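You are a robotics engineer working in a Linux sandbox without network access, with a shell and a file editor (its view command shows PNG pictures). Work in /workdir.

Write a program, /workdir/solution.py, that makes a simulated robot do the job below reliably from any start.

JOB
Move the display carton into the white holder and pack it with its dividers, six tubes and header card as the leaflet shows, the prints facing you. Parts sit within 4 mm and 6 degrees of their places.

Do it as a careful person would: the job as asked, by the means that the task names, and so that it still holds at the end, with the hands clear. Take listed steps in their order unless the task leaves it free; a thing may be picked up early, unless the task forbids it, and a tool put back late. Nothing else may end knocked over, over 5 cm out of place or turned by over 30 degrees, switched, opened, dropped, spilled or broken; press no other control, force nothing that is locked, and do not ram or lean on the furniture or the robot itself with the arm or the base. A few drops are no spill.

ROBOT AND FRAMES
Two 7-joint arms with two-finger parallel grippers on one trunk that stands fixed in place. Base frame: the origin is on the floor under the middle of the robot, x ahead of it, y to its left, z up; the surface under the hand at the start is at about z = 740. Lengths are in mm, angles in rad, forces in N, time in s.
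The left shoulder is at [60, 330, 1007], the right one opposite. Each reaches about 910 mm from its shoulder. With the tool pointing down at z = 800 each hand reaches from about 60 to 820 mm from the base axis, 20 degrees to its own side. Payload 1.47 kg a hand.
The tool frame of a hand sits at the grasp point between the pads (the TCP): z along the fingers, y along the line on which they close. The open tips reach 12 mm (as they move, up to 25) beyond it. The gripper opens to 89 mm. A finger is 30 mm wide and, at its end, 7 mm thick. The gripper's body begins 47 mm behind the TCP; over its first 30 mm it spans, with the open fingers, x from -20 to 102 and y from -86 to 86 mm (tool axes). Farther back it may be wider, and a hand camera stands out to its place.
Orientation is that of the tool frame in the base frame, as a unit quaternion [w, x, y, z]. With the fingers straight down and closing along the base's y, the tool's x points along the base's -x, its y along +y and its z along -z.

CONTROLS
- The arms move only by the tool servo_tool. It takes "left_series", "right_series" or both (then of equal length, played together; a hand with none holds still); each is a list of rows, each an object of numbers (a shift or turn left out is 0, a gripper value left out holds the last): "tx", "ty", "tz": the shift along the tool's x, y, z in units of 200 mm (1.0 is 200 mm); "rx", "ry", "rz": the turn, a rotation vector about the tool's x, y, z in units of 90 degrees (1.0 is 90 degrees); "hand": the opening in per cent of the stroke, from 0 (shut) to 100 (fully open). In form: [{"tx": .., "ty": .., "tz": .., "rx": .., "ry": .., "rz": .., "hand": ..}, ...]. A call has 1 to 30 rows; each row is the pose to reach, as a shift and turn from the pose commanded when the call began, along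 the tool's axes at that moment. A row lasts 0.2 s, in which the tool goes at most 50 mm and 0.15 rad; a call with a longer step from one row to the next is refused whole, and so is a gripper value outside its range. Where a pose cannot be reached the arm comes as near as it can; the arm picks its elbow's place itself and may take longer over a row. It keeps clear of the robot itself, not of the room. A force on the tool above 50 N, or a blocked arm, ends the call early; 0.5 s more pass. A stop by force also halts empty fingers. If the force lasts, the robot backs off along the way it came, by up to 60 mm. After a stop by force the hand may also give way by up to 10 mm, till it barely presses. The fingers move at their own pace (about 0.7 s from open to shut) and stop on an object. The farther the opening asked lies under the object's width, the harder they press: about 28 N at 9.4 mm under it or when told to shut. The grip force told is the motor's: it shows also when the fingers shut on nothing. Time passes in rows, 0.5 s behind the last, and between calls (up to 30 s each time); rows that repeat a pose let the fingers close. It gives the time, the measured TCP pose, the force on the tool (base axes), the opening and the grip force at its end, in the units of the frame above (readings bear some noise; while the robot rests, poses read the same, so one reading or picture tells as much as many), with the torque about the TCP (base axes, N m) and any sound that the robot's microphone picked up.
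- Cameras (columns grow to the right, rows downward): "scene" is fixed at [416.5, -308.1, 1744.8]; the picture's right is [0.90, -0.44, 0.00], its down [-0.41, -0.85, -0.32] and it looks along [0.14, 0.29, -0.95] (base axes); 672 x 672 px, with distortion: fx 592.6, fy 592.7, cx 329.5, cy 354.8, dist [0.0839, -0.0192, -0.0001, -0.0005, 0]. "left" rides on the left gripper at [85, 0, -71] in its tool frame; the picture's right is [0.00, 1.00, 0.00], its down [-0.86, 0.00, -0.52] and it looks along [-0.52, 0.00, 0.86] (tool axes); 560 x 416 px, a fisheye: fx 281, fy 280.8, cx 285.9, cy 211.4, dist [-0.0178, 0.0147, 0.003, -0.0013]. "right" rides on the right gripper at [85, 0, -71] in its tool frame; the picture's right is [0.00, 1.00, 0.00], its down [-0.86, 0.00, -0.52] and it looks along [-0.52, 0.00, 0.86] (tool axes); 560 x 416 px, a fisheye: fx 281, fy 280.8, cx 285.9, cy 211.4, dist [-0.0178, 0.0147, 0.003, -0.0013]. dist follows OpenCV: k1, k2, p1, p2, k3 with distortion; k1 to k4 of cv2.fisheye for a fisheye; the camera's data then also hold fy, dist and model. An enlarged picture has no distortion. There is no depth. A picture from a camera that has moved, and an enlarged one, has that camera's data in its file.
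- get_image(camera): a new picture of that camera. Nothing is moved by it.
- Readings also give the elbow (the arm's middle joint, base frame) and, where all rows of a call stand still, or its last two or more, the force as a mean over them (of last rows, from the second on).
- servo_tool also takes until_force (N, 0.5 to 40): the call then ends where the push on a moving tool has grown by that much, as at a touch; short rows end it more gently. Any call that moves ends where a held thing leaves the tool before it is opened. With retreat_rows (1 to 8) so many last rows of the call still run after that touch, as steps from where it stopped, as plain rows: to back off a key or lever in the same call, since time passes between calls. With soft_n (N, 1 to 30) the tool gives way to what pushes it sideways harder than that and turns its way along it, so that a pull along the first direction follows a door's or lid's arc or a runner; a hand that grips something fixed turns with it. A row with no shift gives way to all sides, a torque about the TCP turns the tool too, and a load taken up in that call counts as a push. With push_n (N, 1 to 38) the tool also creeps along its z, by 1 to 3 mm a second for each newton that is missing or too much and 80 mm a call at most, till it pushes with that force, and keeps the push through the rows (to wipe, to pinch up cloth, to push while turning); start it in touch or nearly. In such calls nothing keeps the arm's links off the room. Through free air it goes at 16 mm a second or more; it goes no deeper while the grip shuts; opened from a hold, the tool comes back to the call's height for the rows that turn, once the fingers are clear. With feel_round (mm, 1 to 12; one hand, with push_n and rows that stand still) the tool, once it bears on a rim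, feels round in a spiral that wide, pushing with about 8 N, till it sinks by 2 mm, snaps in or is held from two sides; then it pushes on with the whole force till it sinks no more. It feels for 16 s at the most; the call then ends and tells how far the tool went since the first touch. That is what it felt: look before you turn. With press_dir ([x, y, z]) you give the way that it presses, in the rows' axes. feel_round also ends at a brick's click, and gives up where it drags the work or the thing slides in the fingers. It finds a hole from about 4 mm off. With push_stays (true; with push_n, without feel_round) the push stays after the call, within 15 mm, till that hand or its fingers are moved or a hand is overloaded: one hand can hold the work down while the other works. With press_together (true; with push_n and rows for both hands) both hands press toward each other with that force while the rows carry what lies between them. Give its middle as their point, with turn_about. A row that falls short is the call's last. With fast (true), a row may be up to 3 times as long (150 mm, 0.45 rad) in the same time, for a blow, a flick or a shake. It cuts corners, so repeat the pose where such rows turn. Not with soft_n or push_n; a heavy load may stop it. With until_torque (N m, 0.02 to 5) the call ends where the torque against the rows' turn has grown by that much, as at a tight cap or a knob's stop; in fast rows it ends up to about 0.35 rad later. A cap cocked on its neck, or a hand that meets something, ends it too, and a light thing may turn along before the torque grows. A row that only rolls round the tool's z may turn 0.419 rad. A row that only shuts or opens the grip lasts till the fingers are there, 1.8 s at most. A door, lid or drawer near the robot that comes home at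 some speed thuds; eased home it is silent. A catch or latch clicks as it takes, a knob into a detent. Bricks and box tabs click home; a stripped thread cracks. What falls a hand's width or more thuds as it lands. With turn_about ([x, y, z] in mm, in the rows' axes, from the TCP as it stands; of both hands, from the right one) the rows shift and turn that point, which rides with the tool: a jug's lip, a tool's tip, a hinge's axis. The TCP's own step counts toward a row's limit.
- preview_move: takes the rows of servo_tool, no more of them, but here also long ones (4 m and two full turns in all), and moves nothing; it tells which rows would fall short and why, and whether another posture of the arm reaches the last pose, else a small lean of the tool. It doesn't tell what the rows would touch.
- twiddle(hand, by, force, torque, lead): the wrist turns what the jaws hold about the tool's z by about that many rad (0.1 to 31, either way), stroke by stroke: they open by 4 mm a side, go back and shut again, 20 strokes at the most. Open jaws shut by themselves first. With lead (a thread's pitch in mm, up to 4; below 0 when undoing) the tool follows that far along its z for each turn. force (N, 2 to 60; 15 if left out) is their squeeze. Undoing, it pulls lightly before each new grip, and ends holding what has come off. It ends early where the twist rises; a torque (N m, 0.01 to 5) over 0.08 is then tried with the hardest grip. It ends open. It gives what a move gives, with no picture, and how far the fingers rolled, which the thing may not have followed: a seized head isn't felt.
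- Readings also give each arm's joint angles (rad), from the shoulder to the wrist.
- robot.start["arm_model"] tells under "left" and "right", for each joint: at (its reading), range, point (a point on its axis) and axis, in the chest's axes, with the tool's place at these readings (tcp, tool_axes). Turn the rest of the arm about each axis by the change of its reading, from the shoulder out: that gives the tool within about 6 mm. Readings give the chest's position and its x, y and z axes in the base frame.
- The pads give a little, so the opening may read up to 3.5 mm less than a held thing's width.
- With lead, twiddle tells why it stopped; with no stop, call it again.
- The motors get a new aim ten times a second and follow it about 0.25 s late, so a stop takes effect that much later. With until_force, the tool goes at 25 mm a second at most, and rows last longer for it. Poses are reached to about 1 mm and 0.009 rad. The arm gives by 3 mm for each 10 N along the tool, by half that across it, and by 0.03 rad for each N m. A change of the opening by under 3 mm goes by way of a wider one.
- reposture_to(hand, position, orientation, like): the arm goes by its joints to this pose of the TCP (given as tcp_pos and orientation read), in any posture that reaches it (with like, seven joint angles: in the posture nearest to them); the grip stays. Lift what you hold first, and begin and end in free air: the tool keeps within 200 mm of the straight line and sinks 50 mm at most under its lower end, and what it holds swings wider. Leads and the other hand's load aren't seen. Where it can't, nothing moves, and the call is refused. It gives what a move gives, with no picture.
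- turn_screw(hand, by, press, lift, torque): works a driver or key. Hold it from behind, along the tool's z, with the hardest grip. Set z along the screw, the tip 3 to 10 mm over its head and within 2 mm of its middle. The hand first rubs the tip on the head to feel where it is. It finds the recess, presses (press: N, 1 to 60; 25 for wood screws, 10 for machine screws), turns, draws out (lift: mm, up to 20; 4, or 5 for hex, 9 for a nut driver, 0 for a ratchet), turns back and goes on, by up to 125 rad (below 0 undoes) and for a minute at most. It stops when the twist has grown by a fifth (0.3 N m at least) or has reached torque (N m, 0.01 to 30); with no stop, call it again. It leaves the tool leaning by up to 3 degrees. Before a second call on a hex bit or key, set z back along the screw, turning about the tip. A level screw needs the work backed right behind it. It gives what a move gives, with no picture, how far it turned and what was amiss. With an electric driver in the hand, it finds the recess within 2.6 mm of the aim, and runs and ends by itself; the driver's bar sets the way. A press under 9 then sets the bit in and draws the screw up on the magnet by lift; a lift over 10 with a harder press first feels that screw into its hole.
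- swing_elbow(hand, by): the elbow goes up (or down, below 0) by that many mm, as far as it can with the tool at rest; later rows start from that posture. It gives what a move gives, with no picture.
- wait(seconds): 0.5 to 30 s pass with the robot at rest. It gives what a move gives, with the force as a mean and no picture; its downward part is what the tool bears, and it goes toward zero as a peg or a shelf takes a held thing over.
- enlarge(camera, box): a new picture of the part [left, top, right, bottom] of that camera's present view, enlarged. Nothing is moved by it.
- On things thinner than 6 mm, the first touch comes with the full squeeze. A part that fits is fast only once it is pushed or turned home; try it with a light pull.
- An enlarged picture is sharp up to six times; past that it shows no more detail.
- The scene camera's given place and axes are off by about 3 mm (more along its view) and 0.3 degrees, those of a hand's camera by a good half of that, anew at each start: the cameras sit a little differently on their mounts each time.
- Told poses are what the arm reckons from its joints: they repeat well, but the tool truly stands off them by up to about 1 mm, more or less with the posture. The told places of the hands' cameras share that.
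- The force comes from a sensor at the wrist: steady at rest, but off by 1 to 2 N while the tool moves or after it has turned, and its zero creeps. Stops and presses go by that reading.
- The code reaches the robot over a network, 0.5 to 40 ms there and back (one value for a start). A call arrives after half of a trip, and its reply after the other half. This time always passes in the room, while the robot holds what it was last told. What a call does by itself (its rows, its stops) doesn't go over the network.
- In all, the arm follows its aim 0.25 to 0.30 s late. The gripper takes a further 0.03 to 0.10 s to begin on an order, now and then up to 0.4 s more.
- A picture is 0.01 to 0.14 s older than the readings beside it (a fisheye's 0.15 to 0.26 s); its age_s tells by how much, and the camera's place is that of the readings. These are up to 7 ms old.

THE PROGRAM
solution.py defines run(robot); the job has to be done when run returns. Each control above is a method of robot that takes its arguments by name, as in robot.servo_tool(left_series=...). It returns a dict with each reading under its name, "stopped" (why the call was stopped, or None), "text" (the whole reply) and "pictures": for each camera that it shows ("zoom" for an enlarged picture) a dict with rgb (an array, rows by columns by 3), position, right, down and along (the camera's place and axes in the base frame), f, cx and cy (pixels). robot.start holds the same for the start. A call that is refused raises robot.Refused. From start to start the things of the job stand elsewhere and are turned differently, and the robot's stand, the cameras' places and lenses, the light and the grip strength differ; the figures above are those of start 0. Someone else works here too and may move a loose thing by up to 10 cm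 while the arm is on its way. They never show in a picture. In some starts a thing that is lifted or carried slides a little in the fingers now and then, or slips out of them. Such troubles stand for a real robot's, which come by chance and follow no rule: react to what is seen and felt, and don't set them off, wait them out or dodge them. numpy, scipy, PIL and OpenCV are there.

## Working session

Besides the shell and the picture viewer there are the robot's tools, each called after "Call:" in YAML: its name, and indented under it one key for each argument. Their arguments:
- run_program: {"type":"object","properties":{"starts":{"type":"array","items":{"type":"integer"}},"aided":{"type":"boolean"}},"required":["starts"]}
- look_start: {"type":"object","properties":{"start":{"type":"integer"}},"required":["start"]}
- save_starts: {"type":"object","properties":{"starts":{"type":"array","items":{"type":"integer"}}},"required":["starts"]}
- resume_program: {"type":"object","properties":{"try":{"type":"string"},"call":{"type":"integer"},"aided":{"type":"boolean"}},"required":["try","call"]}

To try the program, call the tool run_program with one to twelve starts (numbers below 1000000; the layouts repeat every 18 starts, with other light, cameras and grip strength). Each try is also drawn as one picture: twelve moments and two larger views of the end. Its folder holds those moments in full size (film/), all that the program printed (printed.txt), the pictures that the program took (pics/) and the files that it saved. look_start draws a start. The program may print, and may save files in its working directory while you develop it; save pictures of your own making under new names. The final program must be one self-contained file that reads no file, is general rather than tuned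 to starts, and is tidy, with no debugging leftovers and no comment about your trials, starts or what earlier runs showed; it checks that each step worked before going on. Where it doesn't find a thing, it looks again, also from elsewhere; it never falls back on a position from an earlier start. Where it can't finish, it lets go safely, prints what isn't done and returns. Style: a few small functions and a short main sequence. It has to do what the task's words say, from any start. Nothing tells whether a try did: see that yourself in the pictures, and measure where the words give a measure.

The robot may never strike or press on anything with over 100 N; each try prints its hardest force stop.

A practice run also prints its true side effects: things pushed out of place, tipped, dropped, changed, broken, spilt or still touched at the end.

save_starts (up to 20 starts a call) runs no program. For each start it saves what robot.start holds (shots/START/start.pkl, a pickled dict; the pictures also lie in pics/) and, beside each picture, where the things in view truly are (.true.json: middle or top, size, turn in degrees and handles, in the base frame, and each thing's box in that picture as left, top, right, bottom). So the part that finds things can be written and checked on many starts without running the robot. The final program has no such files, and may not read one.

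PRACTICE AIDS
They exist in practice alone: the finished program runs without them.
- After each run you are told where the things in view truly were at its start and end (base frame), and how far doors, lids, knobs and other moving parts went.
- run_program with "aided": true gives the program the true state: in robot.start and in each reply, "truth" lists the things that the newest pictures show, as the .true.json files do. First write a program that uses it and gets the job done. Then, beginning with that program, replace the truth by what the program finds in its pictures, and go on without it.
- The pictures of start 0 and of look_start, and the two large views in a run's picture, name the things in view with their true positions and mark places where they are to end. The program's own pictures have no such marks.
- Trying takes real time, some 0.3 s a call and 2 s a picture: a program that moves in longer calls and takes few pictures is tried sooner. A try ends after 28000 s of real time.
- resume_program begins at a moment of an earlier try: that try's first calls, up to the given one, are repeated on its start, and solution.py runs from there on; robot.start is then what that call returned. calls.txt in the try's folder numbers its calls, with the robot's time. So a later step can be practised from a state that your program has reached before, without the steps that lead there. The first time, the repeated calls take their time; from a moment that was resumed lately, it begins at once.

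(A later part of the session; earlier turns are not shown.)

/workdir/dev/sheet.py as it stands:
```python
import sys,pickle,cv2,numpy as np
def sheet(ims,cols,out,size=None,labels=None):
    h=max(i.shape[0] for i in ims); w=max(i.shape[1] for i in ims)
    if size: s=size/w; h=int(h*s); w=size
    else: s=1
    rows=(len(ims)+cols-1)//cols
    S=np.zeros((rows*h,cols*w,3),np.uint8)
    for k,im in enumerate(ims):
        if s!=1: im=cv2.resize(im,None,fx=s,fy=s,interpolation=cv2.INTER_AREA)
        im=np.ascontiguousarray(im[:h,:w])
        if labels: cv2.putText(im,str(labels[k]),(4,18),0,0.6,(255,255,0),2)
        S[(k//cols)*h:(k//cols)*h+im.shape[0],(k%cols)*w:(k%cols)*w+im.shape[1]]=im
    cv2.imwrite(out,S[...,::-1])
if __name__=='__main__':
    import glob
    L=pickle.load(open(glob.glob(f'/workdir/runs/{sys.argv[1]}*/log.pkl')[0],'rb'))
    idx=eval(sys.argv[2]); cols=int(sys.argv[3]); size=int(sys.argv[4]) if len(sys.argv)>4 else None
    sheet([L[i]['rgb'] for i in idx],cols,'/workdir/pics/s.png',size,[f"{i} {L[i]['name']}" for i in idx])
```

```bash
cd /workdir; ls; ls src dev runs; wc -l src/*.py; cat src/p1_geom.py
```

```text
dev
pics
runs
shots
solution.py
src
start0
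dev:
F36.pkl
F37.pkl
F38.pkl
F39.pkl
F40.pkl
F41.pkl
F42.pkl
F43.pkl
F44.pkl
F45.pkl
F46.pkl
F47.pkl
F48.pkl
F49.pkl
F50.pkl
F51.pkl
F52.pkl
F53.pkl
W36.pkl
W37.pkl
W38.pkl
W39.pkl
W40.pkl
W41.pkl
W42.pkl
W43.pkl
W44.pkl
W45.pkl
W46.pkl
W47.pkl
W48.pkl
W49.pkl
W50.pkl
W51.pkl
W52.pkl
W53.pkl
a.txt
b.txt
base0.py
ex1.py
ex2.py
ex3.py
ex4.py
ex5.py
fit0.py
g1.py
g2.py
g3.py
g4.py
g5.py
kin0.py
lib.py
lst.py
qh.pkl
sheet.py
t1.py
t10.py
t2.py
t3.py
t4.py
t5.py
t6.py
t7.py
t8.py
t9.py
tools.py

runs:
002_start6
003_start9
004_start9
006_start9
007_start9
008_start36
008_start37
008_start38
008_start39
008_start40
008_start41
008_start42
008_start43
008_start44
008_start45
008_start46
008_start47
009_start48
009_start49
009_start50
009_start51
009_start52
009_start53

src:
p1_geom.py
p2_vision.py
  247 src/p1_geom.py
  197 src/p2_vision.py
  444 total
"""Packs the counter display: carton into the holder, then dividers, tubes and header card.

Every thing is a union of coloured convex solids. The two hand cameras find the things by
colour and measure them by their edges; the same solids serve to plan clear grips and ways.
Lengths are in mm, angles in degrees, joint angles in rad.
"""
from collections import namedtuple
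from functools import cached_property, lru_cache
from itertools import product

import cv2
import numpy as np
from numpy.linalg import inv, norm
from scipy.spatial import ConvexHull
from scipy.spatial.transform import Rotation

BENCH_TOP = 740.0
ANY, GREY, WHITE, BLACK, BROWN, CREAM, PINK, RED, MINT, GREEN = range(10)
RANDOM = np.random.default_rng(0)


# ---------------------------------------------------------------- geometry

def pose(shift=(0, 0, 0), rx=0, ry=0, rz=0):
    matrix = np.eye(4)
    matrix[:3, :3] = Rotation.from_euler("xyz", [rx, ry, rz], degrees=True).as_matrix()
    matrix[:3, 3] = shift
    return matrix


def nudged(poses, steps, pivot):
    """The poses shifted and turned about their own point `pivot` by steps of six numbers."""
    turns = Rotation.from_rotvec(np.radians(steps[..., 3:])).as_matrix() @ poses[..., :3, :3]
    result = np.array(np.broadcast_to(poses, turns.shape[:-2] + (4, 4)))
    result[..., :3, 3] += steps[..., :3] + (poses[..., :3, :3] - turns) @ pivot
    result[..., :3, :3] = turns
    return result


def carried(poses, points):
    return points @ np.swapaxes(poses[..., :3, :3], -1, -2) + poses[..., None, :3, 3]


def turn_between(start, end):
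    """The rotation vector (rad, base axes) that turns one pose into another."""
    return cv2.Rodrigues(end[:3, :3] @ start[:3, :3].T)[0].ravel()


def unit(vectors):
    return vectors / (norm(vectors, axis=-1, keepdims=True) + 1e-12)


def prism(outline, axis, low, high):
    return np.vstack([np.insert(np.array(outline, float), axis, end, 1) for end in (low, high)])


def box(xs, ys, zs):
    return np.array(list(product(xs, ys, zs)), float)


def both(points, axis=1):
    return [points, points * np.where(np.arange(3) == axis, -1, 1)]


class Shape:
    """Convex solids, given in groups of (colour, [corner points, ...])."""

    def __init__(self, *groups):
        self.colours = [colour for colour, solids in groups for _ in solids]
        self.hulls = [ConvexHull(points) for _, solids in groups for points in solids]
        self.corners = [hull.points[hull.vertices] for hull in self.hulls]
        self.planes = [np.unique(hull.equations.round(6), axis=0) for hull in self.hulls]
        points = np.vstack(self.corners)
        self.middle = (points.min(0) + points.max(0)) / 2
        self.radius = norm(points - self.middle, axis=1).max()

    @cached_property
    def surface(self):
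        """Evenly strewn points of the open surface, with their normals and colours."""
        triangles = np.vstack([hull.points[hull.simplices] for hull in self.hulls])
        normals = np.vstack([hull.equations[:, :3] for hull in self.hulls])
        colours = np.repeat(self.colours, [len(hull.simplices) for hull in self.hulls])
        areas = norm(np.cross(*np.diff(triangles, axis=1).swapaxes(0, 1)), axis=1)
        pick = RANDOM.choice(len(areas), 8000, p=areas / areas.sum())
        points = np.einsum("nk,nkc->nc", RANDOM.dirichlet([1, 1, 1], len(pick)), triangles[pick])
        outside = np.c_[points + 0.05 * normals[pick], np.ones(len(pick))]
        free = np.all([(outside @ planes.T).max(1) > 0 for planes in self.planes], 0)
        return points[free], normals[pick[free]], colours[pick[free]]

    @cached_property
    def edges(self):
        """Points along all edges, with the edges' directions."""
        points, directions = [], []
        for hull in (h for h, colour in zip(self.hulls, self.colours) if colour != ANY):
            for face, k in np.ndindex(hull.neighbors.shape):
                other = hull.neighbors[face, k]
                if other > face and not np.allclose(*hull.equations[[face, other]], atol=1e-4):
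                    a, b = hull.points[np.delete(hull.simplices[face], k)]
                    count = int(norm(b - a) / min(2.5, self.radius / 40)) + 1
                    points.append(a + np.outer((np.arange(count) + 0.5) / count, b - a))
                    directions.append(np.tile(unit(b - a), (count, 1)))
        return np.vstack(points), np.vstack(directions)


class Body:
    def __init__(self, shape, place, name="robot"):
        self.shape, self.pose, self.name = shape, place, name
        self.pivot = shape.middle if shape else np.zeros(3)

    @property
    def middle(self):
        return carried(self.pose, self.pivot)[0]


class Solids:
    """The convex solids of some bodies, in the base frame."""

    def __init__(self, bodies):
        self.owners = [body for body in bodies for _ in body.shape.colours]
        self.colours = np.array([colour for body in bodies for colour in body.shape.colours])
        self.corners = [carried(b.pose, points) for b in bodies for points in b.shape.corners]
        self.planes = [planes @ back for b in bodies for back in [inv(b.pose)]
                       for planes in b.shape.planes]

    def cast(self, origin, rays):
        """Range, normal and colour of what each ray meets first."""
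        depth, normal = np.full(len(rays), 1e5), np.zeros((len(rays), 3))
        colour = np.full(len(rays), GREY)
        for corners, planes, paint in zip(self.corners, self.planes, self.colours):
            sight = unit(corners - origin)
            axis = unit(sight.mean(0))
            cone = (sight @ axis).min()
            near = np.nonzero(rays @ axis >= (cone if cone > 0 else -1))[0]
            slope = rays[near] @ planes[:, :3].T + 1e-12
            ranges = -(planes[:, :3] @ origin + planes[:, 3]) / slope
            entries = np.where(slope < 0, ranges, -np.inf)
            entry, leave = entries.max(1), np.where(slope > 0, ranges, np.inf).min(1)
            hit = (entry > 0) & (entry < np.minimum(leave, depth[near]))
            depth[near[hit]], colour[near[hit]] = entry[hit], paint
            normal[near[hit]] = planes[entries[hit].argmax(1), :3]
        return depth, normal, colour

    @cached_property
    def packed(self):
        starts = [np.cumsum([0] + [len(a) for a in arrays[:-1]])
                  for arrays in (self.corners, self.planes)]
        return np.vstack(self.corners), np.vstack(self.planes), *starts

    def gaps(self, other):
        """A lower bound of the distance between each of these solids and each of the other's."""
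        def beyond(a, b):
            heights = a.packed[0] @ b.packed[1][:, :3].T
            lowest = np.minimum.reduceat(heights, a.packed[2], 0) + b.packed[1][:, 3]
            return np.maximum.reduceat(lowest, b.packed[3], 1)
        return np.maximum(beyond(self, other), beyond(other, self).T)


# ---------------------------------------------------------------- the things
# Own frames: origin at the middle of the underside, x through the printed face, y along it.

def slice_of_tube(heights, share=1.0, coat=0.0):
    angles = np.radians([0, 14, 28, 42, 55, 72, 90])
    angles = angles[np.sin(angles) <= share + 1e-3]
    rings = []
    for z, xs, ys in product(heights, (1, -1), (1, -1)):
        thick, wide = (np.interp(z, [16, 112], ends) for ends in ([14.7, 0.7], [14.7, 22]))
        rings += [(xs * (thick * np.cos(a) + coat), ys * wide * np.sin(a), z) for a in angles]
    return np.array(rings)


def tube_shape(body, label, cap):
    circle = [(15 * np.cos(a), 15 * np.sin(a)) for a in np.arange(24) * np.pi / 12]
    pieces = [slice_of_tube(z) for z in ((16, 39), (39, 72), (72, 102), (102, 112), (112, 118))]
    prints = [slice_of_tube(z, 0.82, 0.25) for z in ((39, 72), (72, 102))]
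    return Shape((cap, [prism(circle, 2, 0, 16)]), (body, pieces), (label, prints))


def card(outline):
    return prism(outline, 0, -1.5, 1.5)


def holder_shape():
    def block(face):
        return [(face, 6), (face + 10, 6), (face + 10, 22.4), (face + 5, 22.4), (face, 14.9)]
    blocks = [b for half in both(prism(block(48.7), 1, 45, 71)) for b in both(half, 0)]
    return Shape((WHITE, [box((-80, 76), (-112, 112), (5.9, 6))]),
                 (BLACK, blocks + both(prism(block(82.3), 0, -28, 28))))


def rack_shape():
    bars = [box((x + 1.8 * side, x + 6.7 * side), (-79.6, 79.6), (6, top))
            for x, top in ((-52, 19.2), (0, 19.2), (52, 31.4)) for side in (1, -1)]
    return Shape((GREY, [box((-77.5, 77.5), (-99.6, 99.6), (5.9, 6))]), (BLACK, bars))


def carton_shape():
    ends = [prism([(x, 0), (x, 56), (-2 + 6 * side, 56), (-2 + 2 * side, 49), (-2 + 2 * side, 0)],
                  1, 72, 78) for x, side in ((-47.3, -1), (47.3, 1))]
    ends.append(box((-47.3, 47.3), (78, 81), (0, 56)))
    walls = [box((-47.3, 47.3), (-81, 81), (0, 3)), box((-47.3, -41.5), (-72, 72), (0, 40)),
             box((44.3, 47.3), (-72, 72), (0, 66)),
             prism([(37.5, 0), (37.5, 56), (38.5, 56), (41.4, 51), (41.4, 0)], 1, -72, 72)]
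    return Shape((BROWN, walls + [half for end in ends for half in both(end)]))


SHAPES = {
    "leaflet": Shape((WHITE, [prism([(-97, 0), (-94, 0), (72, 265), (69, 265)], 1, -210, 210)])),
    "parcel": Shape((BROWN, [box((-85, 85), (-160, 160), (0, 70))])),
    "holder": holder_shape(),
    "tray": Shape((BLACK, [box((-79, 79), (-114, 114), (0, 6)),
                           box((-65.5, 65.5), (-98, 98), (6, 20))])),
    "rack": rack_shape(),
    "carton": carton_shape(),
    "long divider": Shape((BROWN, [
        card([(-75, 0), (75, 0), (77, 4), (77, 23.5), (-77, 23.5), (-77, 4)]),
        card([(-22.5, 23.5), (22.5, 23.5), (22.5, 42), (19.5, 48), (-19.5, 48), (-22.5, 42)]),
        *both(card([(26.5, 23.5), (77, 23.5), (77, 48), (29.5, 48), (26.5, 42)]))])),
    "short divider": Shape((BROWN, [
        card([(-38.5, 24.5), (38.5, 24.5), (38.5, 48), (-38.5, 48)]),
        *both(card([(1.9, 0), (36.5, 0), (38.5, 4), (38.5, 24.5), (1.9, 24.5)]))])),
    "header card": Shape((CREAM, [box((-1, 1), (-70, 70), (0, 112))]),
                         (BROWN, [box((-1, 1), (-70, 70), (112, 170))])),
    "cream tube": tube_shape(CREAM, BROWN, BROWN),
    "green tube": tube_shape(MINT, GREEN, GREY),
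    "pink tube": tube_shape(PINK, RED, WHITE),
}
BENCH = Body(Shape((GREY, [box((200, 1200), (-900, 900), (-30, 0))])),
             pose((0, 0, BENCH_TOP)), "bench")


def fingertip(gap):
    """How far the fingertips reach beyond the TCP."""
    return np.sqrt(55 ** 2 - (gap / 2 - 10) ** 2) - 31.5


@lru_cache(None)
def gripper_shape(gap):
    y, z = gap / 2, fingertip(gap)
    finger = [box((-14, 14), (y, y + 2), (z - 36.5, z - 0.5)),
              box((-15, 15), (y + 2, y + 7.6), (z - 38, z)),
              box((-12, 12), (y + 6, y + 11.9), (z - 44, z - 14.7))]
    links = prism([(y + 3, z - 44), (y + 14, z - 36), (y + 24, z - 42), (52 + 0.45 * gap, z - 66),
                   (52 + 0.4 * gap, z - 84), (15, -50)], 0, -12, 12)
    palm = np.vstack([box((-26, 26), (-53, 53), [-47]), box((-39, 39), (-53, 53), [-190])])
    return Shape((BLACK, [half for part in finger for half in both(part)]),
                 (ANY, [*both(links), palm, box((-58, -26), (-18, 18), (-122, -85)),
                        box((26, 110), (-14, 14), (-112, -75))]))
```

```bash
cd /workdir; cat src/p2_vision.py
```

```text
# ---------------------------------------------------------------- seeing

# Mean and spread of log brightness, log red/green and log blue/green, against the bench's.
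TONES = {
    GREY: ((-0.05, 0, 0), (0.2, 0.02, 0.025)),
    WHITE: ((0.4, 0.03, -0.04), (0.15, 0.03, 0.04)),
    BLACK: ((-1.5, 0, 0), (0.35, 0.06, 0.06)),
    BROWN: ((-0.4, 0.35, -0.5), (0.4, 0.12, 0.15)),
    CREAM: ((0.1, 0.1, -0.2), (0.25, 0.05, 0.07)),
    PINK: ((0.0, 0.3, 0.0), (0.25, 0.1, 0.05)),
    RED: ((-0.6, 0.8, 0.1), (0.3, 0.2, 0.08)),
    MINT: ((0.0, -0.15, -0.17), (0.25, 0.06, 0.05)),
    GREEN: ((-0.8, -0.55, -0.25), (0.3, 0.2, 0.08)),
}


def tones(rgb):
    red, green, blue = cv2.split(np.log(cv2.GaussianBlur(rgb.astype(np.float32), (0, 0), 0.7) + 12))
    return np.dstack([(red + green + blue) / 3, red - green, blue - green])


def bench_tone(rgb):
    """The commonest grey of a wide picture."""
    pixels = tones(rgb)[::4, ::4].reshape(-1, 3)
    pixels = pixels[(pixels[:, 0] > 4.2) & (norm(pixels[:, 1:], axis=1) < 0.2)]
    tone = np.median(pixels, 0)
    for _ in range(5):
        tone = pixels[norm((pixels - tone) / (0.25, 0.06, 0.06), axis=1) < 1].mean(0)
    return tone


class View(Body):
    """A picture with its camera's pose; `mount` is that camera's error on its hand."""

    def __init__(self, picture, mount, grey, robot_bodies):
        super().__init__(None, pose(picture["position"]), "view")
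        self.pose[:3, :3] = np.transpose([picture[k] for k in ("right", "down", "along")])
        self.mount, self.grey, self.robot_bodies = mount, grey, robot_bodies
        self.rgb = picture["rgb"]
        self.focal = np.array([picture["f"], picture.get("fy", picture["f"])])
        self.centre = np.array([picture["cx"], picture["cy"]])
        self.bend = picture["dist"] if picture.get("model") == "fisheye" else None

    @property
    def eye(self):
        return (self.pose @ self.mount.pose)[:3, 3]

    def radius_at(self, angle):
        if self.bend is None:
            return np.tan(np.minimum(angle, 1.5))
        return angle * np.polyval([*self.bend[::-1], 1], angle * angle)

    def project(self, points):
        seen = carried(inv(self.pose @ self.mount.pose), points)
        off = np.hypot(seen[..., :1], seen[..., 1:2]) + 1e-9
        radius = self.radius_at(np.arctan2(off, seen[..., 2:]))
        return self.centre + self.focal * seen[..., :2] * (radius / off)

    def inside(self, pixels):
        ok = ((pixels > 2) & (pixels < np.array(self.rgb.shape[1::-1]) - 3)).all(-1)
        return ok if self.bend is None else ok & (norm(pixels - self.centre, axis=-1) < 285)

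    @cached_property
    def membership(self):
        """For each colour, how likely each pixel is to show it."""
        tone = (tones(self.rgb) - self.grey).astype(np.float32)
        odds = np.zeros((10, *tone.shape[:2]), np.float32)
        for colour, (mean, spread) in TONES.items():
            distance = (((tone - np.float32(mean)) / np.float32(spread)) ** 2).sum(2)
            odds[colour] = (1 + distance / 8) ** -5.5 / np.prod(spread)
        return odds / (odds.sum(0) + 0.5)

    def evidence(self, others):
        """How much better each colour explains each pixel than the others do, and their range."""
        height, width = self.rgb.shape[:2]
        grid = np.dstack(np.meshgrid(np.arange(width), np.arange(height)))
        flat = (grid[::2, ::2].reshape(-1, 2) + 0.5 - self.centre) / self.focal
        angles = np.linspace(0, 1.45, 400)
        angle = np.interp(norm(flat, axis=1), self.radius_at(angles), angles)
        rays = np.c_[unit(flat) * np.sin(angle)[:, None], np.cos(angle)]
        rays = rays @ (self.pose @ self.mount.pose)[:3, :3].T
        depth, _, colour = Solids(others + self.robot_bodies).cast(self.eye, rays)
        index = (grid[..., 1] // 2) * ((width + 1) // 2) + grid[..., 0] // 2
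        gain = self.membership - np.take_along_axis(self.membership, colour[index][None], 0)
        gain[ANY] = 0
        return gain, depth[index] * self.inside(grid)

    def match_edges(self, body, others, reach):
        """The body's visible edge points, and where the picture has an edge within reach of each."""
        points, directions = body.shape.edges
        placed, directions = carried(body.pose, points), directions @ body.pose[:3, :3].T
        sight = placed - self.eye
        distance, aside = norm(sight, axis=1), 0.1 * unit(np.cross(sight, directions))
        solids = Solids([body] + others + [b for b in self.robot_bodies if b is not body])
        depth, normal, colour = zip(*[solids.cast(self.eye, unit(sight + s * aside))
                                      for s in (1, -1)])
        distinct = ((abs(depth[0] - depth[1]) > 3) | (colour[0] != colour[1])
                    | ((normal[0] * normal[1]).sum(1) < 0.6))
        distinct &= (colour[0] != BLACK) | (colour[1] != BLACK)
        distinct &= (colour[0] != ANY) & (colour[1] != ANY)
        pixels = self.project(placed)
        along = unit(self.project(placed + directions) - pixels)
        keep = (distinct & (np.maximum(*depth) > distance - 0.5) & self.inside(pixels)
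                & (np.minimum(*depth) > distance - 8))
        points, pixels, along = points[keep], pixels[keep], along[keep]
        across, scale = along[:, ::-1] * (-1, 1), self.focal[0] / np.median(distance)
        shift, strength = self.steepest(pixels, along, across, max(2, reach * scale))
        return Match(self, body, points, pixels + shift[:, None] * across, across, strength, scale)

    def steepest(self, pixels, along, across, reach):
        if not len(pixels):
            return np.zeros(0), np.zeros(0)
        smooth = cv2.GaussianBlur(self.rgb.astype(np.float32), (0, 0), 0.8)
        offsets = np.arange(-np.ceil(reach) - 1, np.ceil(reach) + 1.1, 0.5)
        lines = pixels[:, None] + offsets[:, None] * across[:, None]
        profile = sum(cv2.remap(smooth, np.float32(lines + k * along[:, None]), None,
                                cv2.INTER_LINEAR, borderMode=cv2.BORDER_REPLICATE)
                      for k in (-1.5, 0, 1.5)) / 3
        slope = norm(profile[:, 2:] - profile[:, :-2], axis=2)
        before, here, after, offsets = slope[:, :-2], slope[:, 1:-1], slope[:, 2:], offsets[2:-2]
        merit = ((here >= before) & (here > after)) * np.sqrt(here) * np.exp(-(offsets / reach) ** 2)
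        best = np.arange(len(pixels)), merit.argmax(1)
        shift = 0.25 * (before - after)[best] / np.minimum((before - 2 * here + after)[best], -1e-6)
        strength = np.clip((here[best] - 3) / 10, 0, 1) * (merit[best] > 0)
        return offsets[best[1]] + np.clip(shift, -0.5, 0.5), strength


class Match(namedtuple("Match", "view body points targets across strength scale")):
    def misses(self):
        """How far (px) the body's edge points lie from the edges that were found for them."""
        pixels = self.view.project(carried(self.body.pose, self.points))
        return ((pixels - self.targets) * self.across).sum(1)


def fit_edges(bodies, views, others, free, reach=2.5):
    """Shifts and turns all in `free` ({body: spread in its own axes}) till the bodies' edges
    meet those in the views. Returns the share of edge points that then do."""
    starts, steps = [item.pose for item in free], np.zeros(6 * len(free))

    def misses(steps):
        for (item, spread), start, step in zip(free.items(), starts, steps.reshape(-1, 6)):
            item.pose = start @ nudged(np.eye(4), step * spread, item.pivot)
        return np.hstack([match.misses() for match in matches])

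    for window in np.geomspace(reach, 0.8, 4):
        matches = [view.match_edges(body, [b for b in others + bodies if b is not body], window)
                   for view in views for body in bodies]
        strength = np.hstack([match.strength for match in matches])
        tolerance = np.hstack([np.full(len(m.points), max(0.4, window * m.scale / 4))
                               for m in matches])
        miss, change = misses(steps), np.zeros(len(steps))
        slopes = np.transpose([(misses(steps + 0.01 * e) - miss) / 0.01 for e in np.eye(len(steps))])
        for _ in range(8):
            weight = 0.3 * strength / (1 + ((miss + slopes @ change) / tolerance) ** 2)
            weighted = slopes.T * weight
            change = -np.linalg.solve(weighted @ slopes + np.eye(len(steps)), weighted @ miss + steps)
        steps = steps + change
        miss = misses(steps)
    return np.sum((abs(miss) < 2 * tolerance) & (strength > 0)) / (len(miss) + 10)


def colour_scores(shape, poses, views, evidence, count):
    """For each pose: the colour evidence summed over the shape's image, and that image's size."""
    points, normals, colours = (array[:count] for array in shape.surface)
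    placed, score, size = carried(poses, points), 0, 0
    facing = normals @ np.swapaxes(poses[:, :3, :3], 1, 2)
    for view, (gain, depth) in zip(views, evidence):
        sight = view.eye - placed
        distance = np.sqrt(np.einsum("nmc,nmc->nm", sight, sight))
        last = np.array(depth.shape[::-1]) - 1
        column, row = np.moveaxis(np.clip(view.project(placed) + 0.5, 0, last).astype(int), 2, 0)
        weight = np.einsum("nmc,nmc->nm", sight, facing).clip(0) / distance ** 3
        weight *= distance.mean() ** 2 / count * (distance < depth[row, column] + 4)
        score = score + (weight * gain[colours, row, column]).sum(1)
        size = size + weight.sum(1)
    return score, size


def search(body, starts, spread, views, others):
    """Moves the body to the pose, bred from `starts`, that suits the views' colours best.
    Returns how well it does: 1 where every pixel agrees, -1 where none does."""
    evidence = [view.evidence(others) for view in views]
    poses = np.array(starts)
    rounds = [(60, 200, 1), (100, 80, 0.7), (200, 40, 0.5), (300, 16, 0.3), (600, 8, 0.18),
              (1200, 4, 0.1), (1600, 2, 0.06)]
    for count, keep, share in rounds:
        score, _ = colour_scores(body.shape, poses, views, evidence, count)
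        best = poses[np.argsort(-score)[:keep]]
        parents = best[np.arange(150000 // count) % len(best)]
        steps = RANDOM.normal(size=(len(parents), 6)) * spread * share
        poses = np.vstack([best, nudged(parents, steps * (RANDOM.random(steps.shape) < 0.7),
                                        body.pivot)])
    score, size = colour_scores(body.shape, poses, views, evidence, 2500)
    body.pose = poses[score.argmax()]
    return score.max() / (size[score.argmax()] + 0.02)
```

```bash
cd /workdir/dev; cat lib.py; echo ------; cat t7.py; echo ------; cat t10.py
```

```text
import glob,json,pickle,time,sys
for f in ('p1_geom','p2_vision'): exec(compile(open(f'/workdir/src/{f}.py').read(),f,'exec'))
from sheet import sheet
np.set_printoptions(precision=2,suppress=True,linewidth=170)
def L_(s): return pickle.load(open(sorted(glob.glob(f'/workdir/runs/*_start{s}/log.pkl'))[-1],'rb'))
def mkviews(L,mounts=None):
    mounts=mounts or {h:Body(None,np.eye(4)) for h in ('left','right')}
    V=[];grey={}
    for p in L:
        if p['cam']=='scene': continue
        if p.get('model')=='fisheye': grey[p['cam']]=bench_tone(p['rgb'])
        rb=[Body(gripper_shape(round(g)),T) for g,T in zip(p['gap'],(p['TL'],p['TR']))]
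        v=View(p,mounts[p['cam']],grey[p['cam']],rb); v.tag=p['name']; v.cam=p['cam']; V.append(v)
    return V,mounts
def truths(L):
    T={}
    for p in L:
        for t in p['truth'] or []: T[(t['name'],tuple(np.round(np.array(t['centre'])/4)))]=t
    out=[]
    for t in T.values():
        if not any(o['name']==t['name'] and norm(np.array(o['centre'])-t['centre'])<10 for o in out): out.append(t)
    return out
def overlay(v,bodies,others=(),scale=1,col=(0,255,0)):
    im=cv2.resize(v.rgb,None,fx=scale,fy=scale,interpolation=cv2.INTER_CUBIC)
    for b in bodies:
        m=v.match_edges(b,[o for o in list(bodies)+list(others) if o is not b],2)
        for u in v.project(carried(b.pose,m.points)): cv2.circle(im,tuple(np.round(((u+.5)*scale-.5)*4).astype(int)),2,col,-1,cv2.LINE_AA,2)
    return im
PAL=np.array([(255,0,255),(128,128,128),(255,255,255),(0,0,0),(160,90,20),(240,220,150),(255,150,170),(200,0,40),(150,240,170),(0,110,40)],float)
def classim(v):
    m=v.membership.copy(); m[0]=1-m.sum(0); return np.einsum('chw,ck->hwk',m,PAL).clip(0,255).astype(np.uint8)
def loadW(s): return [Body(SHAPES[n],p,n) for n,p in pickle.load(open(f'/workdir/dev/W{s}.pkl','rb'))]
def calib(L,V):
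    for v,k in ((V[1],0),(V[3],1)):
        g=v.robot_bodies[k]; g.shape=gripper_shape(L[1]['gap'][k])
        fit_edges([g],[v],[],{v.mount:np.array([2,2,2,.01,.01,.01])},4)
def yaw_of(T): return np.degrees(np.arctan2(-T[0,1],T[1,1]))
------
exec(open('lib.py').read())
def strewn(rests,xs,ys,yaw=180,count=12000):
    steps=RANDOM.uniform([xs[0],ys[0],BENCH_TOP,0,0,-yaw],[xs[1],ys[1],BENCH_TOP,0,0,yaw],(count,6))
    return nudged(np.array(rests)[np.arange(count)%len(rests)],steps,np.zeros(3))
FLAT=np.array([25,25,0,0,0,12.])
def survey(V,log):
    W=[]
    def add(name,starts,spread):
        b=Body(SHAPES[name],np.eye(4),name); t=time.time(); b.score=search(b,starts,spread,V,[BENCH]+W); W.append(b); b.t=time.time()-t; return b
    add('leaflet',strewn([pose()],(820,1050),(-450,300),15,3000),FLAT)
    for _ in range(2): add('parcel',strewn([pose()],(850,1050),(-750,600),15,3000),FLAT)
    H=add('holder',strewn([pose()],(450,750),(-350,300),20,6000),FLAT)
    x,y=H.pose[:2,3]; xs,ys=(x-380,x+260),(y-620,y+620)
    add('tray',strewn([pose()],xs,ys,20,6000),FLAT)
    add('carton',strewn([pose()],xs,ys),FLAT*[1,1,1,1,1,2])
    hd=add('header card',strewn([pose((0,0,6))],xs,ys,20),FLAT)
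    R=add('rack',[hd.pose@pose((-53,0,-6))],FLAT*.4)
    for n,p in (('long divider',(0,0,6)),('short divider',(-52,46,6)),('short divider',(-52,-46,6))): add(n,[R.pose@pose(p)],FLAT*.15)
    for n in ('pink tube','green tube','cream tube')*2:
        add(n,strewn([pose(),pose((0,0,15),ry=92)],xs,ys,180,20000),np.array([20,20,5,6,6,25.]))
    return W
if __name__=='__main__':
  for s in eval(sys.argv[1]):
    L=L_(s); V,M=mkviews(L); t0=time.time()
    W=survey([v for v in V if v.bend is not None],None)
    pickle.dump([(b.name,b.pose) for b in W],open(f'/workdir/dev/W{s}.pkl','wb'))
    T=truths(L); o=''
    for b in W:
        yaw=np.degrees(np.arctan2(-b.pose[0,1],b.pose[1,1])); tilt=np.degrees(np.arccos(b.pose[2,2].clip(-1,1)))
        c=[t for t in T if b.name.split()[-1] in t['name'].split() and (b.name.split()[0] in t['name'] or 'tube' in b.name)]
        if c:
            t=min(c,key=lambda t:norm(t['centre']-b.middle)); m=360 if b.name=='carton' else 180
            o+=f"{b.name[:3]}{b.score:.2f}[{norm(t['centre']-b.middle):.0f},{(yaw-90-t['yaw']+m/2)%m-m/2:.0f},{tilt-t['tilt']:.0f}] "
        else: o+=f"{b.name[:3]}{b.score:.2f}({b.pose[0,3]:.0f},{b.pose[1,3]:.0f},{yaw:.0f}) "
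    print(s,round(time.time()-t0),o,flush=True)
------
exec(open('lib.py').read())
PL=np.array([3,3,.01,.01,.01,2])
for s in eval(sys.argv[1]):
    L=L_(s); V,M=mkviews(L); calib(L,V); W=loadW(s); T=truths(L); t0=time.time()
    ld=[t for t in T if 'long' in t['name']][0]['centre']; H=W[3]; H.pose=pose((ld[0]-94+1,ld[1]-270-1,740)); R=W[7];R.pose=pose((ld[0]-1,ld[1]+1,740))
    Vs=[V[i] for i in (0,2,5,6,7,8)]
    m0={h:M[h].pose.copy() for h in M}
    q=fit_edges([H,R],Vs,[b for b in W if b not in(H,R)],{H:PL,R:PL,**{m:np.array([.3,.3,.3,.2,.2,.2]) for m in M.values()}},5)
    print(s,round(q,2),H.pose[:2,3]-[ld[0]-94,ld[1]-270],round(yaw_of(H.pose),2),R.pose[:2,3]-ld[:2],round(yaw_of(R.pose),2),[np.r_[M[h].pose[:3,3]-m0[h][:3,3],np.degrees(turn_between(np.eye(4),M[h].pose))] for h in M],round(time.time()-t0,1),flush=True)
    out=''
    for b in W[4:]:
        if b is R: continue
        c=[t for t in T if b.name.split()[-1] in t['name'].split() and (b.name.split()[0] in t['name'] or 'tube' in b.name)]
        O=[o for o in W if o is not b]
        if 'header' in b.name: b.pose=R.pose@pose((52,0,6),ry=1.1)
        q=fit_edges([b],Vs,O,{b:np.array([4,4,4,4,4,6]) if 'tube' in b.name else PL},4)
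        if c:
            t=min(c,key=lambda t:norm(t['centre']-b.middle)); m=360 if b.name=='carton' else 180; tilt=np.degrees(np.arccos(b.pose[2,2].clip(-1,1)))
            out+=f"{b.name[:3]}{q:.2f}[{norm(t['centre']-b.middle):.0f},{(yaw_of(b.pose)-90-t['yaw']+m/2)%m-m/2:.0f},{tilt-t['tilt']:.0f}] "
    print('   ',out)
    pickle.dump(([(b.name,b.pose) for b in W],{h:M[h].pose for h in M}),open(f'/workdir/dev/F{s}.pkl','wb'))
```

```bash
cd /workdir/dev; cat base0.py; echo ------; cat kin0.py; echo ------; cat ex4.py; echo -----; cat ex5.py; echo ----; cat sheet.py; cat lst.py
```

```text
import numpy as np, pickle, cv2
from scipy.spatial.transform import Rotation as Rot
def pose(p, R=np.eye(3)):
    T=np.eye(4); T[:3,:3]=R; T[:3,3]=p; return T
def rot(v): return Rot.from_rotvec(v).as_matrix()
def Rz(d): return rot([0,0,np.radians(d)])
def Rx(d): return rot([np.radians(d),0,0])
def Ry(d): return rot([0,np.radians(d),0])
def down(yaw): return Rz(yaw)@Rx(180)
def project(p, X):
    d=np.asarray(X,float)-p['position']
    x,y,z=d@p['right'],d@p['down'],d@p['along']
    if p.get('model')=='fisheye':
        r=np.hypot(x,y)+1e-12; t=np.arctan2(r,z); k=p['dist']
        s=t*(1+k[0]*t**2+k[1]*t**4+k[2]*t**6+k[3]*t**8)/r
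        a,b=x*s,y*s
    else:
        a,b=x/z,y/z
        if 'dist' in p:
            k=p['dist']; r2=a*a+b*b; s=1+k[0]*r2+k[1]*r2**2+k[4]*r2**3
            a,b=a*s+2*k[2]*a*b+k[3]*(r2+2*a*a),b*s+k[2]*(r2+2*b*b)+2*k[3]*a*b
    return np.stack([p['cx']+p['f']*a,p['cy']+p.get('fy',p['f'])*b],-1)
class Bot:
    def __init__(s,robot): s.r=robot; s.last=robot.start; s.log=[]
    def T(s,h):
        q=s.last[h+'_orientation']; return pose(s.last[h+'_tcp_pos'],Rot.from_quat([q[1],q[2],q[3],q[0]]).as_matrix())
    def move(s,h,T,grip=None,step=40,**kw):
        D=np.linalg.inv(s.T(h))@T
        v=Rot.from_matrix(D[:3,:3]).as_rotvec(); t=D[:3,3]
        n=int(max(1,np.ceil(max(np.linalg.norm(t)/step,np.linalg.norm(v)/0.14))))
        rows=[]
        for k in range(1,min(n,30)+1):
            a=t*k/n/200; b=v*k/n/(np.pi/2)
            row=dict(zip(['tx','ty','tz','rx','ry','rz'],map(float,[*a,*b])))
            if grip is not None: row['hand']=grip
            rows.append(row)
        s.last=s.r.servo_tool(**{h+'_series':rows},**kw)
        if n>30 and not s.last['stopped']: return s.move(h,T,grip,step,**kw)
        E=np.linalg.inv(s.T(h))@T
        print('move',h,np.round(T[:3,3],1),'err',np.round(E[:3,3],1),round(np.degrees(Rot.from_matrix(E[:3,:3]).magnitude()),2),s.last['stopped'],s.last[h+'_joint angles'],s.last[h+'_wrist_force'],s.last[h+'_finger_gap'])
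    def grip(s,h,g):
        s.last=s.r.servo_tool(**{h+'_series':[{'hand':g}]*2}); print('grip',s.last[h+'_finger_gap'],s.last[h+'_grip_force'],s.last[h+'_wrist_force'])
    def pic(s,cam,name=''):
        r=s.r.get_image(camera=cam); p=r['pictures'][cam]; s.keep(p,cam,name,r); return p
    def zoom(s,cam,box,name=''):
        r=s.r.enlarge(camera=cam,box=[int(b) for b in box]); p=r['pictures']['zoom']; s.keep(p,cam,name,r); return p
    def keep(s,p,cam,name,r):
        s.log.append(dict(p,cam=cam,name=name,truth=r.get('truth'),TL=s.T('left'),TR=s.T('right'),gap=(s.last['left_finger_gap'],s.last['right_finger_gap'])))
    def save(s): pickle.dump(s.log,open('log.pkl','wb'))
def view(target,dist,yaw,lean=0):
    """tool pose with the camera looking at target; lean 31.2 = camera straight down"""
    R=down(yaw)@Ry(lean)
    along=R@np.array([-0.5184,0,0.8551])
    c=np.array(target)-dist*along
    return pose(c-R@np.array([85,0,-71]),R)
------
from scipy.optimize import least_squares
class Chain:
    def __init__(s,start,h):
        m=start['arm_model'][h]; C=pose(start['chest position'],np.array(start['chest axes']).T)
        s.at=np.array(m['at']); s.lo,s.hi=np.array(m['range']).T
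        s.p=np.array(m['point'])@C[:3,:3].T+C[:3,3]; s.a=np.array(m['axis'])@C[:3,:3].T
        s.a/=np.linalg.norm(s.a,axis=1)[:,None]
        s.T0=C@pose(m['tcp'],Rot.from_matrix(np.array(m['tool_axes']).T).as_matrix())
    def fk(s,q):
        T=np.eye(4); P=[];A=[]
        for p,a,d in zip(s.p,s.a,q-s.at):
            P.append(T[:3,:3]@p+T[:3,3]); A.append(T[:3,:3]@a)
            R=cv2.Rodrigues(a*d)[0]; T=T@pose(p-R@p,R)
        return T@s.T0,np.array(P),np.array(A)
    def ik(s,T,q3=0.0):
        sg=np.sign(s.a[0][2])
        w=T[:3,3]-247*T[:3,2]-s.p[0]
        q=np.array([sg*np.arctan2(w[1],w[0]),0.2,q3,1.4,0,1.2,0.])
        F=s.fk(q)[0]
        x=T[:3,0]; q[6]=sg*np.arctan2(x@F[:3,1],x@F[:3,0])
        free=[0,1,3,4,5,6]
        for _ in range(60):
            F,P,A=s.fk(q)
            e=np.r_[T[:3,3]-F[:3,3],300*cv2.Rodrigues(T[:3,:3]@F[:3,:3].T)[0].ravel()]
            if np.abs(e).max()<0.05: break
            J=np.hstack([np.cross(A,F[:3,3]-P),300*A]).T[:,free]
            d=np.linalg.solve(J.T@J+100*np.eye(6),J.T@e)
            q[free]+=d*min(1,0.4/np.abs(d).max())
        else: return None
        q[6]=(q[6]+np.pi)%(2*np.pi)-np.pi
        return q
def repo(b,h,T):
    c=Chain(b.r.start,h); q=c.ik(T)
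    x=Rot.from_matrix(T[:3,:3]).as_quat()
    kw={} if q is None else {'like':[float(v) for v in np.clip(q,c.lo+.02,c.hi-.02)]}
    t0=b.last['time_s']
    try:
        b.last=b.r.reposture_to(hand=h,position=[float(v) for v in T[:3,3]],orientation=[float(v) for v in (x[3],*x[:3])],**kw)
    except b.r.Refused as e:
        print('refused',np.round(T[:3,3]),q,e); return False
    E=np.linalg.inv(b.T(h))@T
    print('repo',h,np.round(T[:3,3],1),'err',np.round(E[:3,3],1),round(np.degrees(Rot.from_matrix(E[:3,:3]).magnitude()),2),b.last['stopped'],b.last[h+'_joint angles'],None if q is None else np.round(q,2),round(b.last['time_s']-t0,1))
    return True
def zoom_at(b,cam,X,rad,name=''):
    p=dict(b.r.start['pictures'][cam])
    if cam!='scene':
        T=b.T(cam); p['position']=T[:3,:3]@[85,0,-71]+T[:3,3]; p['right']=T[:3,1]; p['down']=T[:3,:3]@[-.8551,0,-.5184]; p['along']=T[:3,:3]@[-.5184,0,.8551]
    u,v=project(p,X); h=p['f']*rad/np.linalg.norm(X-p['position']); H,W=p['rgb'].shape[:2]
    return b.zoom(cam,[max(0,u-h),max(0,v-h),min(W-1,u+h),min(H-1,v+h)],name)
------
def run(robot):
    b=Bot(robot)
    def up(T,d): return pose(T[:3,3]+[0,0,d],T[:3,:3])
    def tr(h,name,key):
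        b.pic(h,name); p=zoom_at(b,h,b.T(h)[:3,3]+40*b.T(h)[:3,2],95,name)
        for t in b.log[-2]['truth']:
            if key in t['name'] and np.linalg.norm(np.array(t['centre'])-b.T(h)[:3,3])<140: print('   TRUTH',name,t['name'],t['centre'],t['yaw'],t['tilt'])
    def tool(tip,R): return pose(np.array(tip,float)-24*R[:,2],R)
    def transfer(h,name,A,B,g0,g1,lift,pre,key,force=12):
        print('==',name)
        b.move(h,pose([*b.T(h)[:2,3],1060],b.T(h)[:3,:3]),g0)
        repo(b,h,up(A,min(1010-A[2,3],210)) if name!='header' else up(A,70)); b.move(h,up(A,60)); b.move(h,up(A,30)); tr(h,name+' pre',key)
        b.move(h,A,step=10,until_force=6)
        b.grip(h,0)
        b.move(h,up(A,10),step=5); b.move(h,up(A,30),step=10); b.move(h,up(A,lift)); tr(h,name+' held',key)
        repo(b,h,up(B,A[2,3]+lift-B[2,3])); b.move(h,up(B,pre+20)); b.move(h,up(B,pre)); tr(h,name+' over',key)
        b.move(h,up(B,-3),step=10,until_force=force); print(b.last['text'][:300].split('time_s')[0], b.T(h)[:3,3]-B[:3,3])
        b.grip(h,g1)
        b.move(h,up(B,40),step=15); b.move(h,up(B,110)); tr(h,name+' done',key)
    try:
        repo(b,'right',pose([350,-450,1050],down(120)))
        C=pose([365,105,740],Rz(119)); H=pose([606,0,746]); G=tool([42.4,0,38],down(-90))
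        transfer('left','carton',C@G,H@G,40,30,190,30,'carton')
        G=tool([0,0,34],down(-90)); A=pose([700,270,746])@tool([0,0,34],Ry(-6)@down(-90))
        transfer('left','long',A,H@pose([-2,0,3])@G,11,14,200,60,'long')
        G=tool([0,0,32],down(-90))
        transfer('left','short1',pose([648,224,746])@G,H@pose([-2,-24.5,3],Rz(90))@G,16,14,200,60,'short')
        transfer('left','short2',pose([648,316,746])@G,H@pose([-2,24.5,3],Rz(90))@G,16,14,200,60,'short')
        repo(b,'left',pose([350,450,1050],down(-120)))
        for X,yaw,cell,d in (((424,-175),19,(18.5,49),28),((475,-334),77,(18.5,0),36),((443,-88),70,(-22.5,0),20)):
            G=tool([0,0,118-d],down(0))
            transfer('right','tube',pose([*X,740],Rz(yaw))@G,H@pose([*cell,3],Rz(90))@G,40,28,160,65,'tube',5)
        repo(b,'right',pose([350,-450,1050],down(120)))
        G=tool([0,0,152],down(-90)@Ry(0))
        A=pose([752,270,746],Ry(1.1))@tool([0,0,152],Ry(-4)@down(-90))
        transfer('left','header',A,H@pose([43,0,3])@G,20,14,160,75,'header')
        repo(b,'left',pose([350,450,1050],down(-120)))
        zoom_at(b,'scene',np.array([606,0,800.]),130,'end')
    finally:
        b.save()
-----
def look(cam,target,behind):
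    a=np.array(target,float)-cam; a/=np.linalg.norm(a)
    az=np.degrees(np.arctan2(a[1],a[0])); el=np.degrees(np.arccos(-a[2]))
    R=down(az+180)@Ry(31.2-el) if behind else down(az)@Ry(31.2+el)
    return pose(cam-R@[85,0,-71],R)
def run(robot):
    b=Bot(robot)
    try:
        for h,s in (('left',1),('right',-1)):
            repo(b,h,look(np.array([530,-50+250*s,1280.]),[560,-50+250*s,740],False))
            b.grip(h,60)
        for h in ('left','right'):
            b.pic(h,'top')
            T=b.T(h); zoom_at(b,h,T[:3,3]+5*T[:3,2],55,'fingers')
        zoom_at(b,'left',np.array([900,-100,870.]),260,'leaflet')
        for h,s in (('left',1),('right',-1)):
            repo(b,h,look(np.array([320,-50+400*s,1150.]),[560,-50+130*s,740],True))
            b.grip(h,100)
        for h in ('left','right'):
            b.pic(h,'perch')
            zoom_at(b,h,np.array([620,-60,780.]),220,'perchzoom')
        b.pic('scene','scene')
    finally:
        b.save()
----
import sys,pickle,cv2,numpy as np
def sheet(ims,cols,out,size=None,labels=None):
    h=max(i.shape[0] for i in ims); w=max(i.shape[1] for i in ims)
    if size: s=size/w; h=int(h*s); w=size
    else: s=1
    rows=(len(ims)+cols-1)//cols
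    S=np.zeros((rows*h,cols*w,3),np.uint8)
    for k,im in enumerate(ims):
        if s!=1: im=cv2.resize(im,None,fx=s,fy=s,interpolation=cv2.INTER_AREA)
        im=np.ascontiguousarray(im[:h,:w])
        if labels: cv2.putText(im,str(labels[k]),(4,18),0,0.6,(255,255,0),2)
        S[(k//cols)*h:(k//cols)*h+im.shape[0],(k%cols)*w:(k%cols)*w+im.shape[1]]=im
    cv2.imwrite(out,S[...,::-1])
if __name__=='__main__':
    import glob
    L=pickle.load(open(glob.glob(f'/workdir/runs/{sys.argv[1]}*/log.pkl')[0],'rb'))
    idx=eval(sys.argv[2]); cols=int(sys.argv[3]); size=int(sys.argv[4]) if len(sys.argv)>4 else None
    sheet([L[i]['rgb'] for i in idx],cols,'/workdir/pics/s.png',size,[f"{i} {L[i]['name']}" for i in idx])
import json,pickle,numpy as np,sys
for i in eval(sys.argv[1]):
    seen={}
    for c in ['scene','left','right']:
        for t in json.load(open(f'/workdir/shots/{i}/pics/000_{c}.true.json'))['things']:
            seen[(t['name'],tuple(t['centre']))]=t
    d=pickle.load(open(f'/workdir/shots/{i}/start.pkl','rb')); P=d['pictures']
    print(i,'cam',P['scene']['position'].round(),P['scene']['f'],P['left']['f'],P['left']['cx'],'L',np.round(d['left_tcp_pos']),'R',np.round(d['right_tcp_pos']),np.round(d['left_orientation'],2),np.round(d['right_orientation'],2))
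    s=''
    for (n,c),t in sorted(seen.items()):
        nm=''.join(w[0] for w in n.split()) if n.split()[-1] in('carton','tube','card','divider') else n
        s+=f"{nm}({c[0]:.0f},{c[1]:.0f},{c[2]:.0f};{t['yaw']:.0f}"+(f",T{t['tilt']}" if t['tilt']>2 else '')+') '
    print('   ',s)
```

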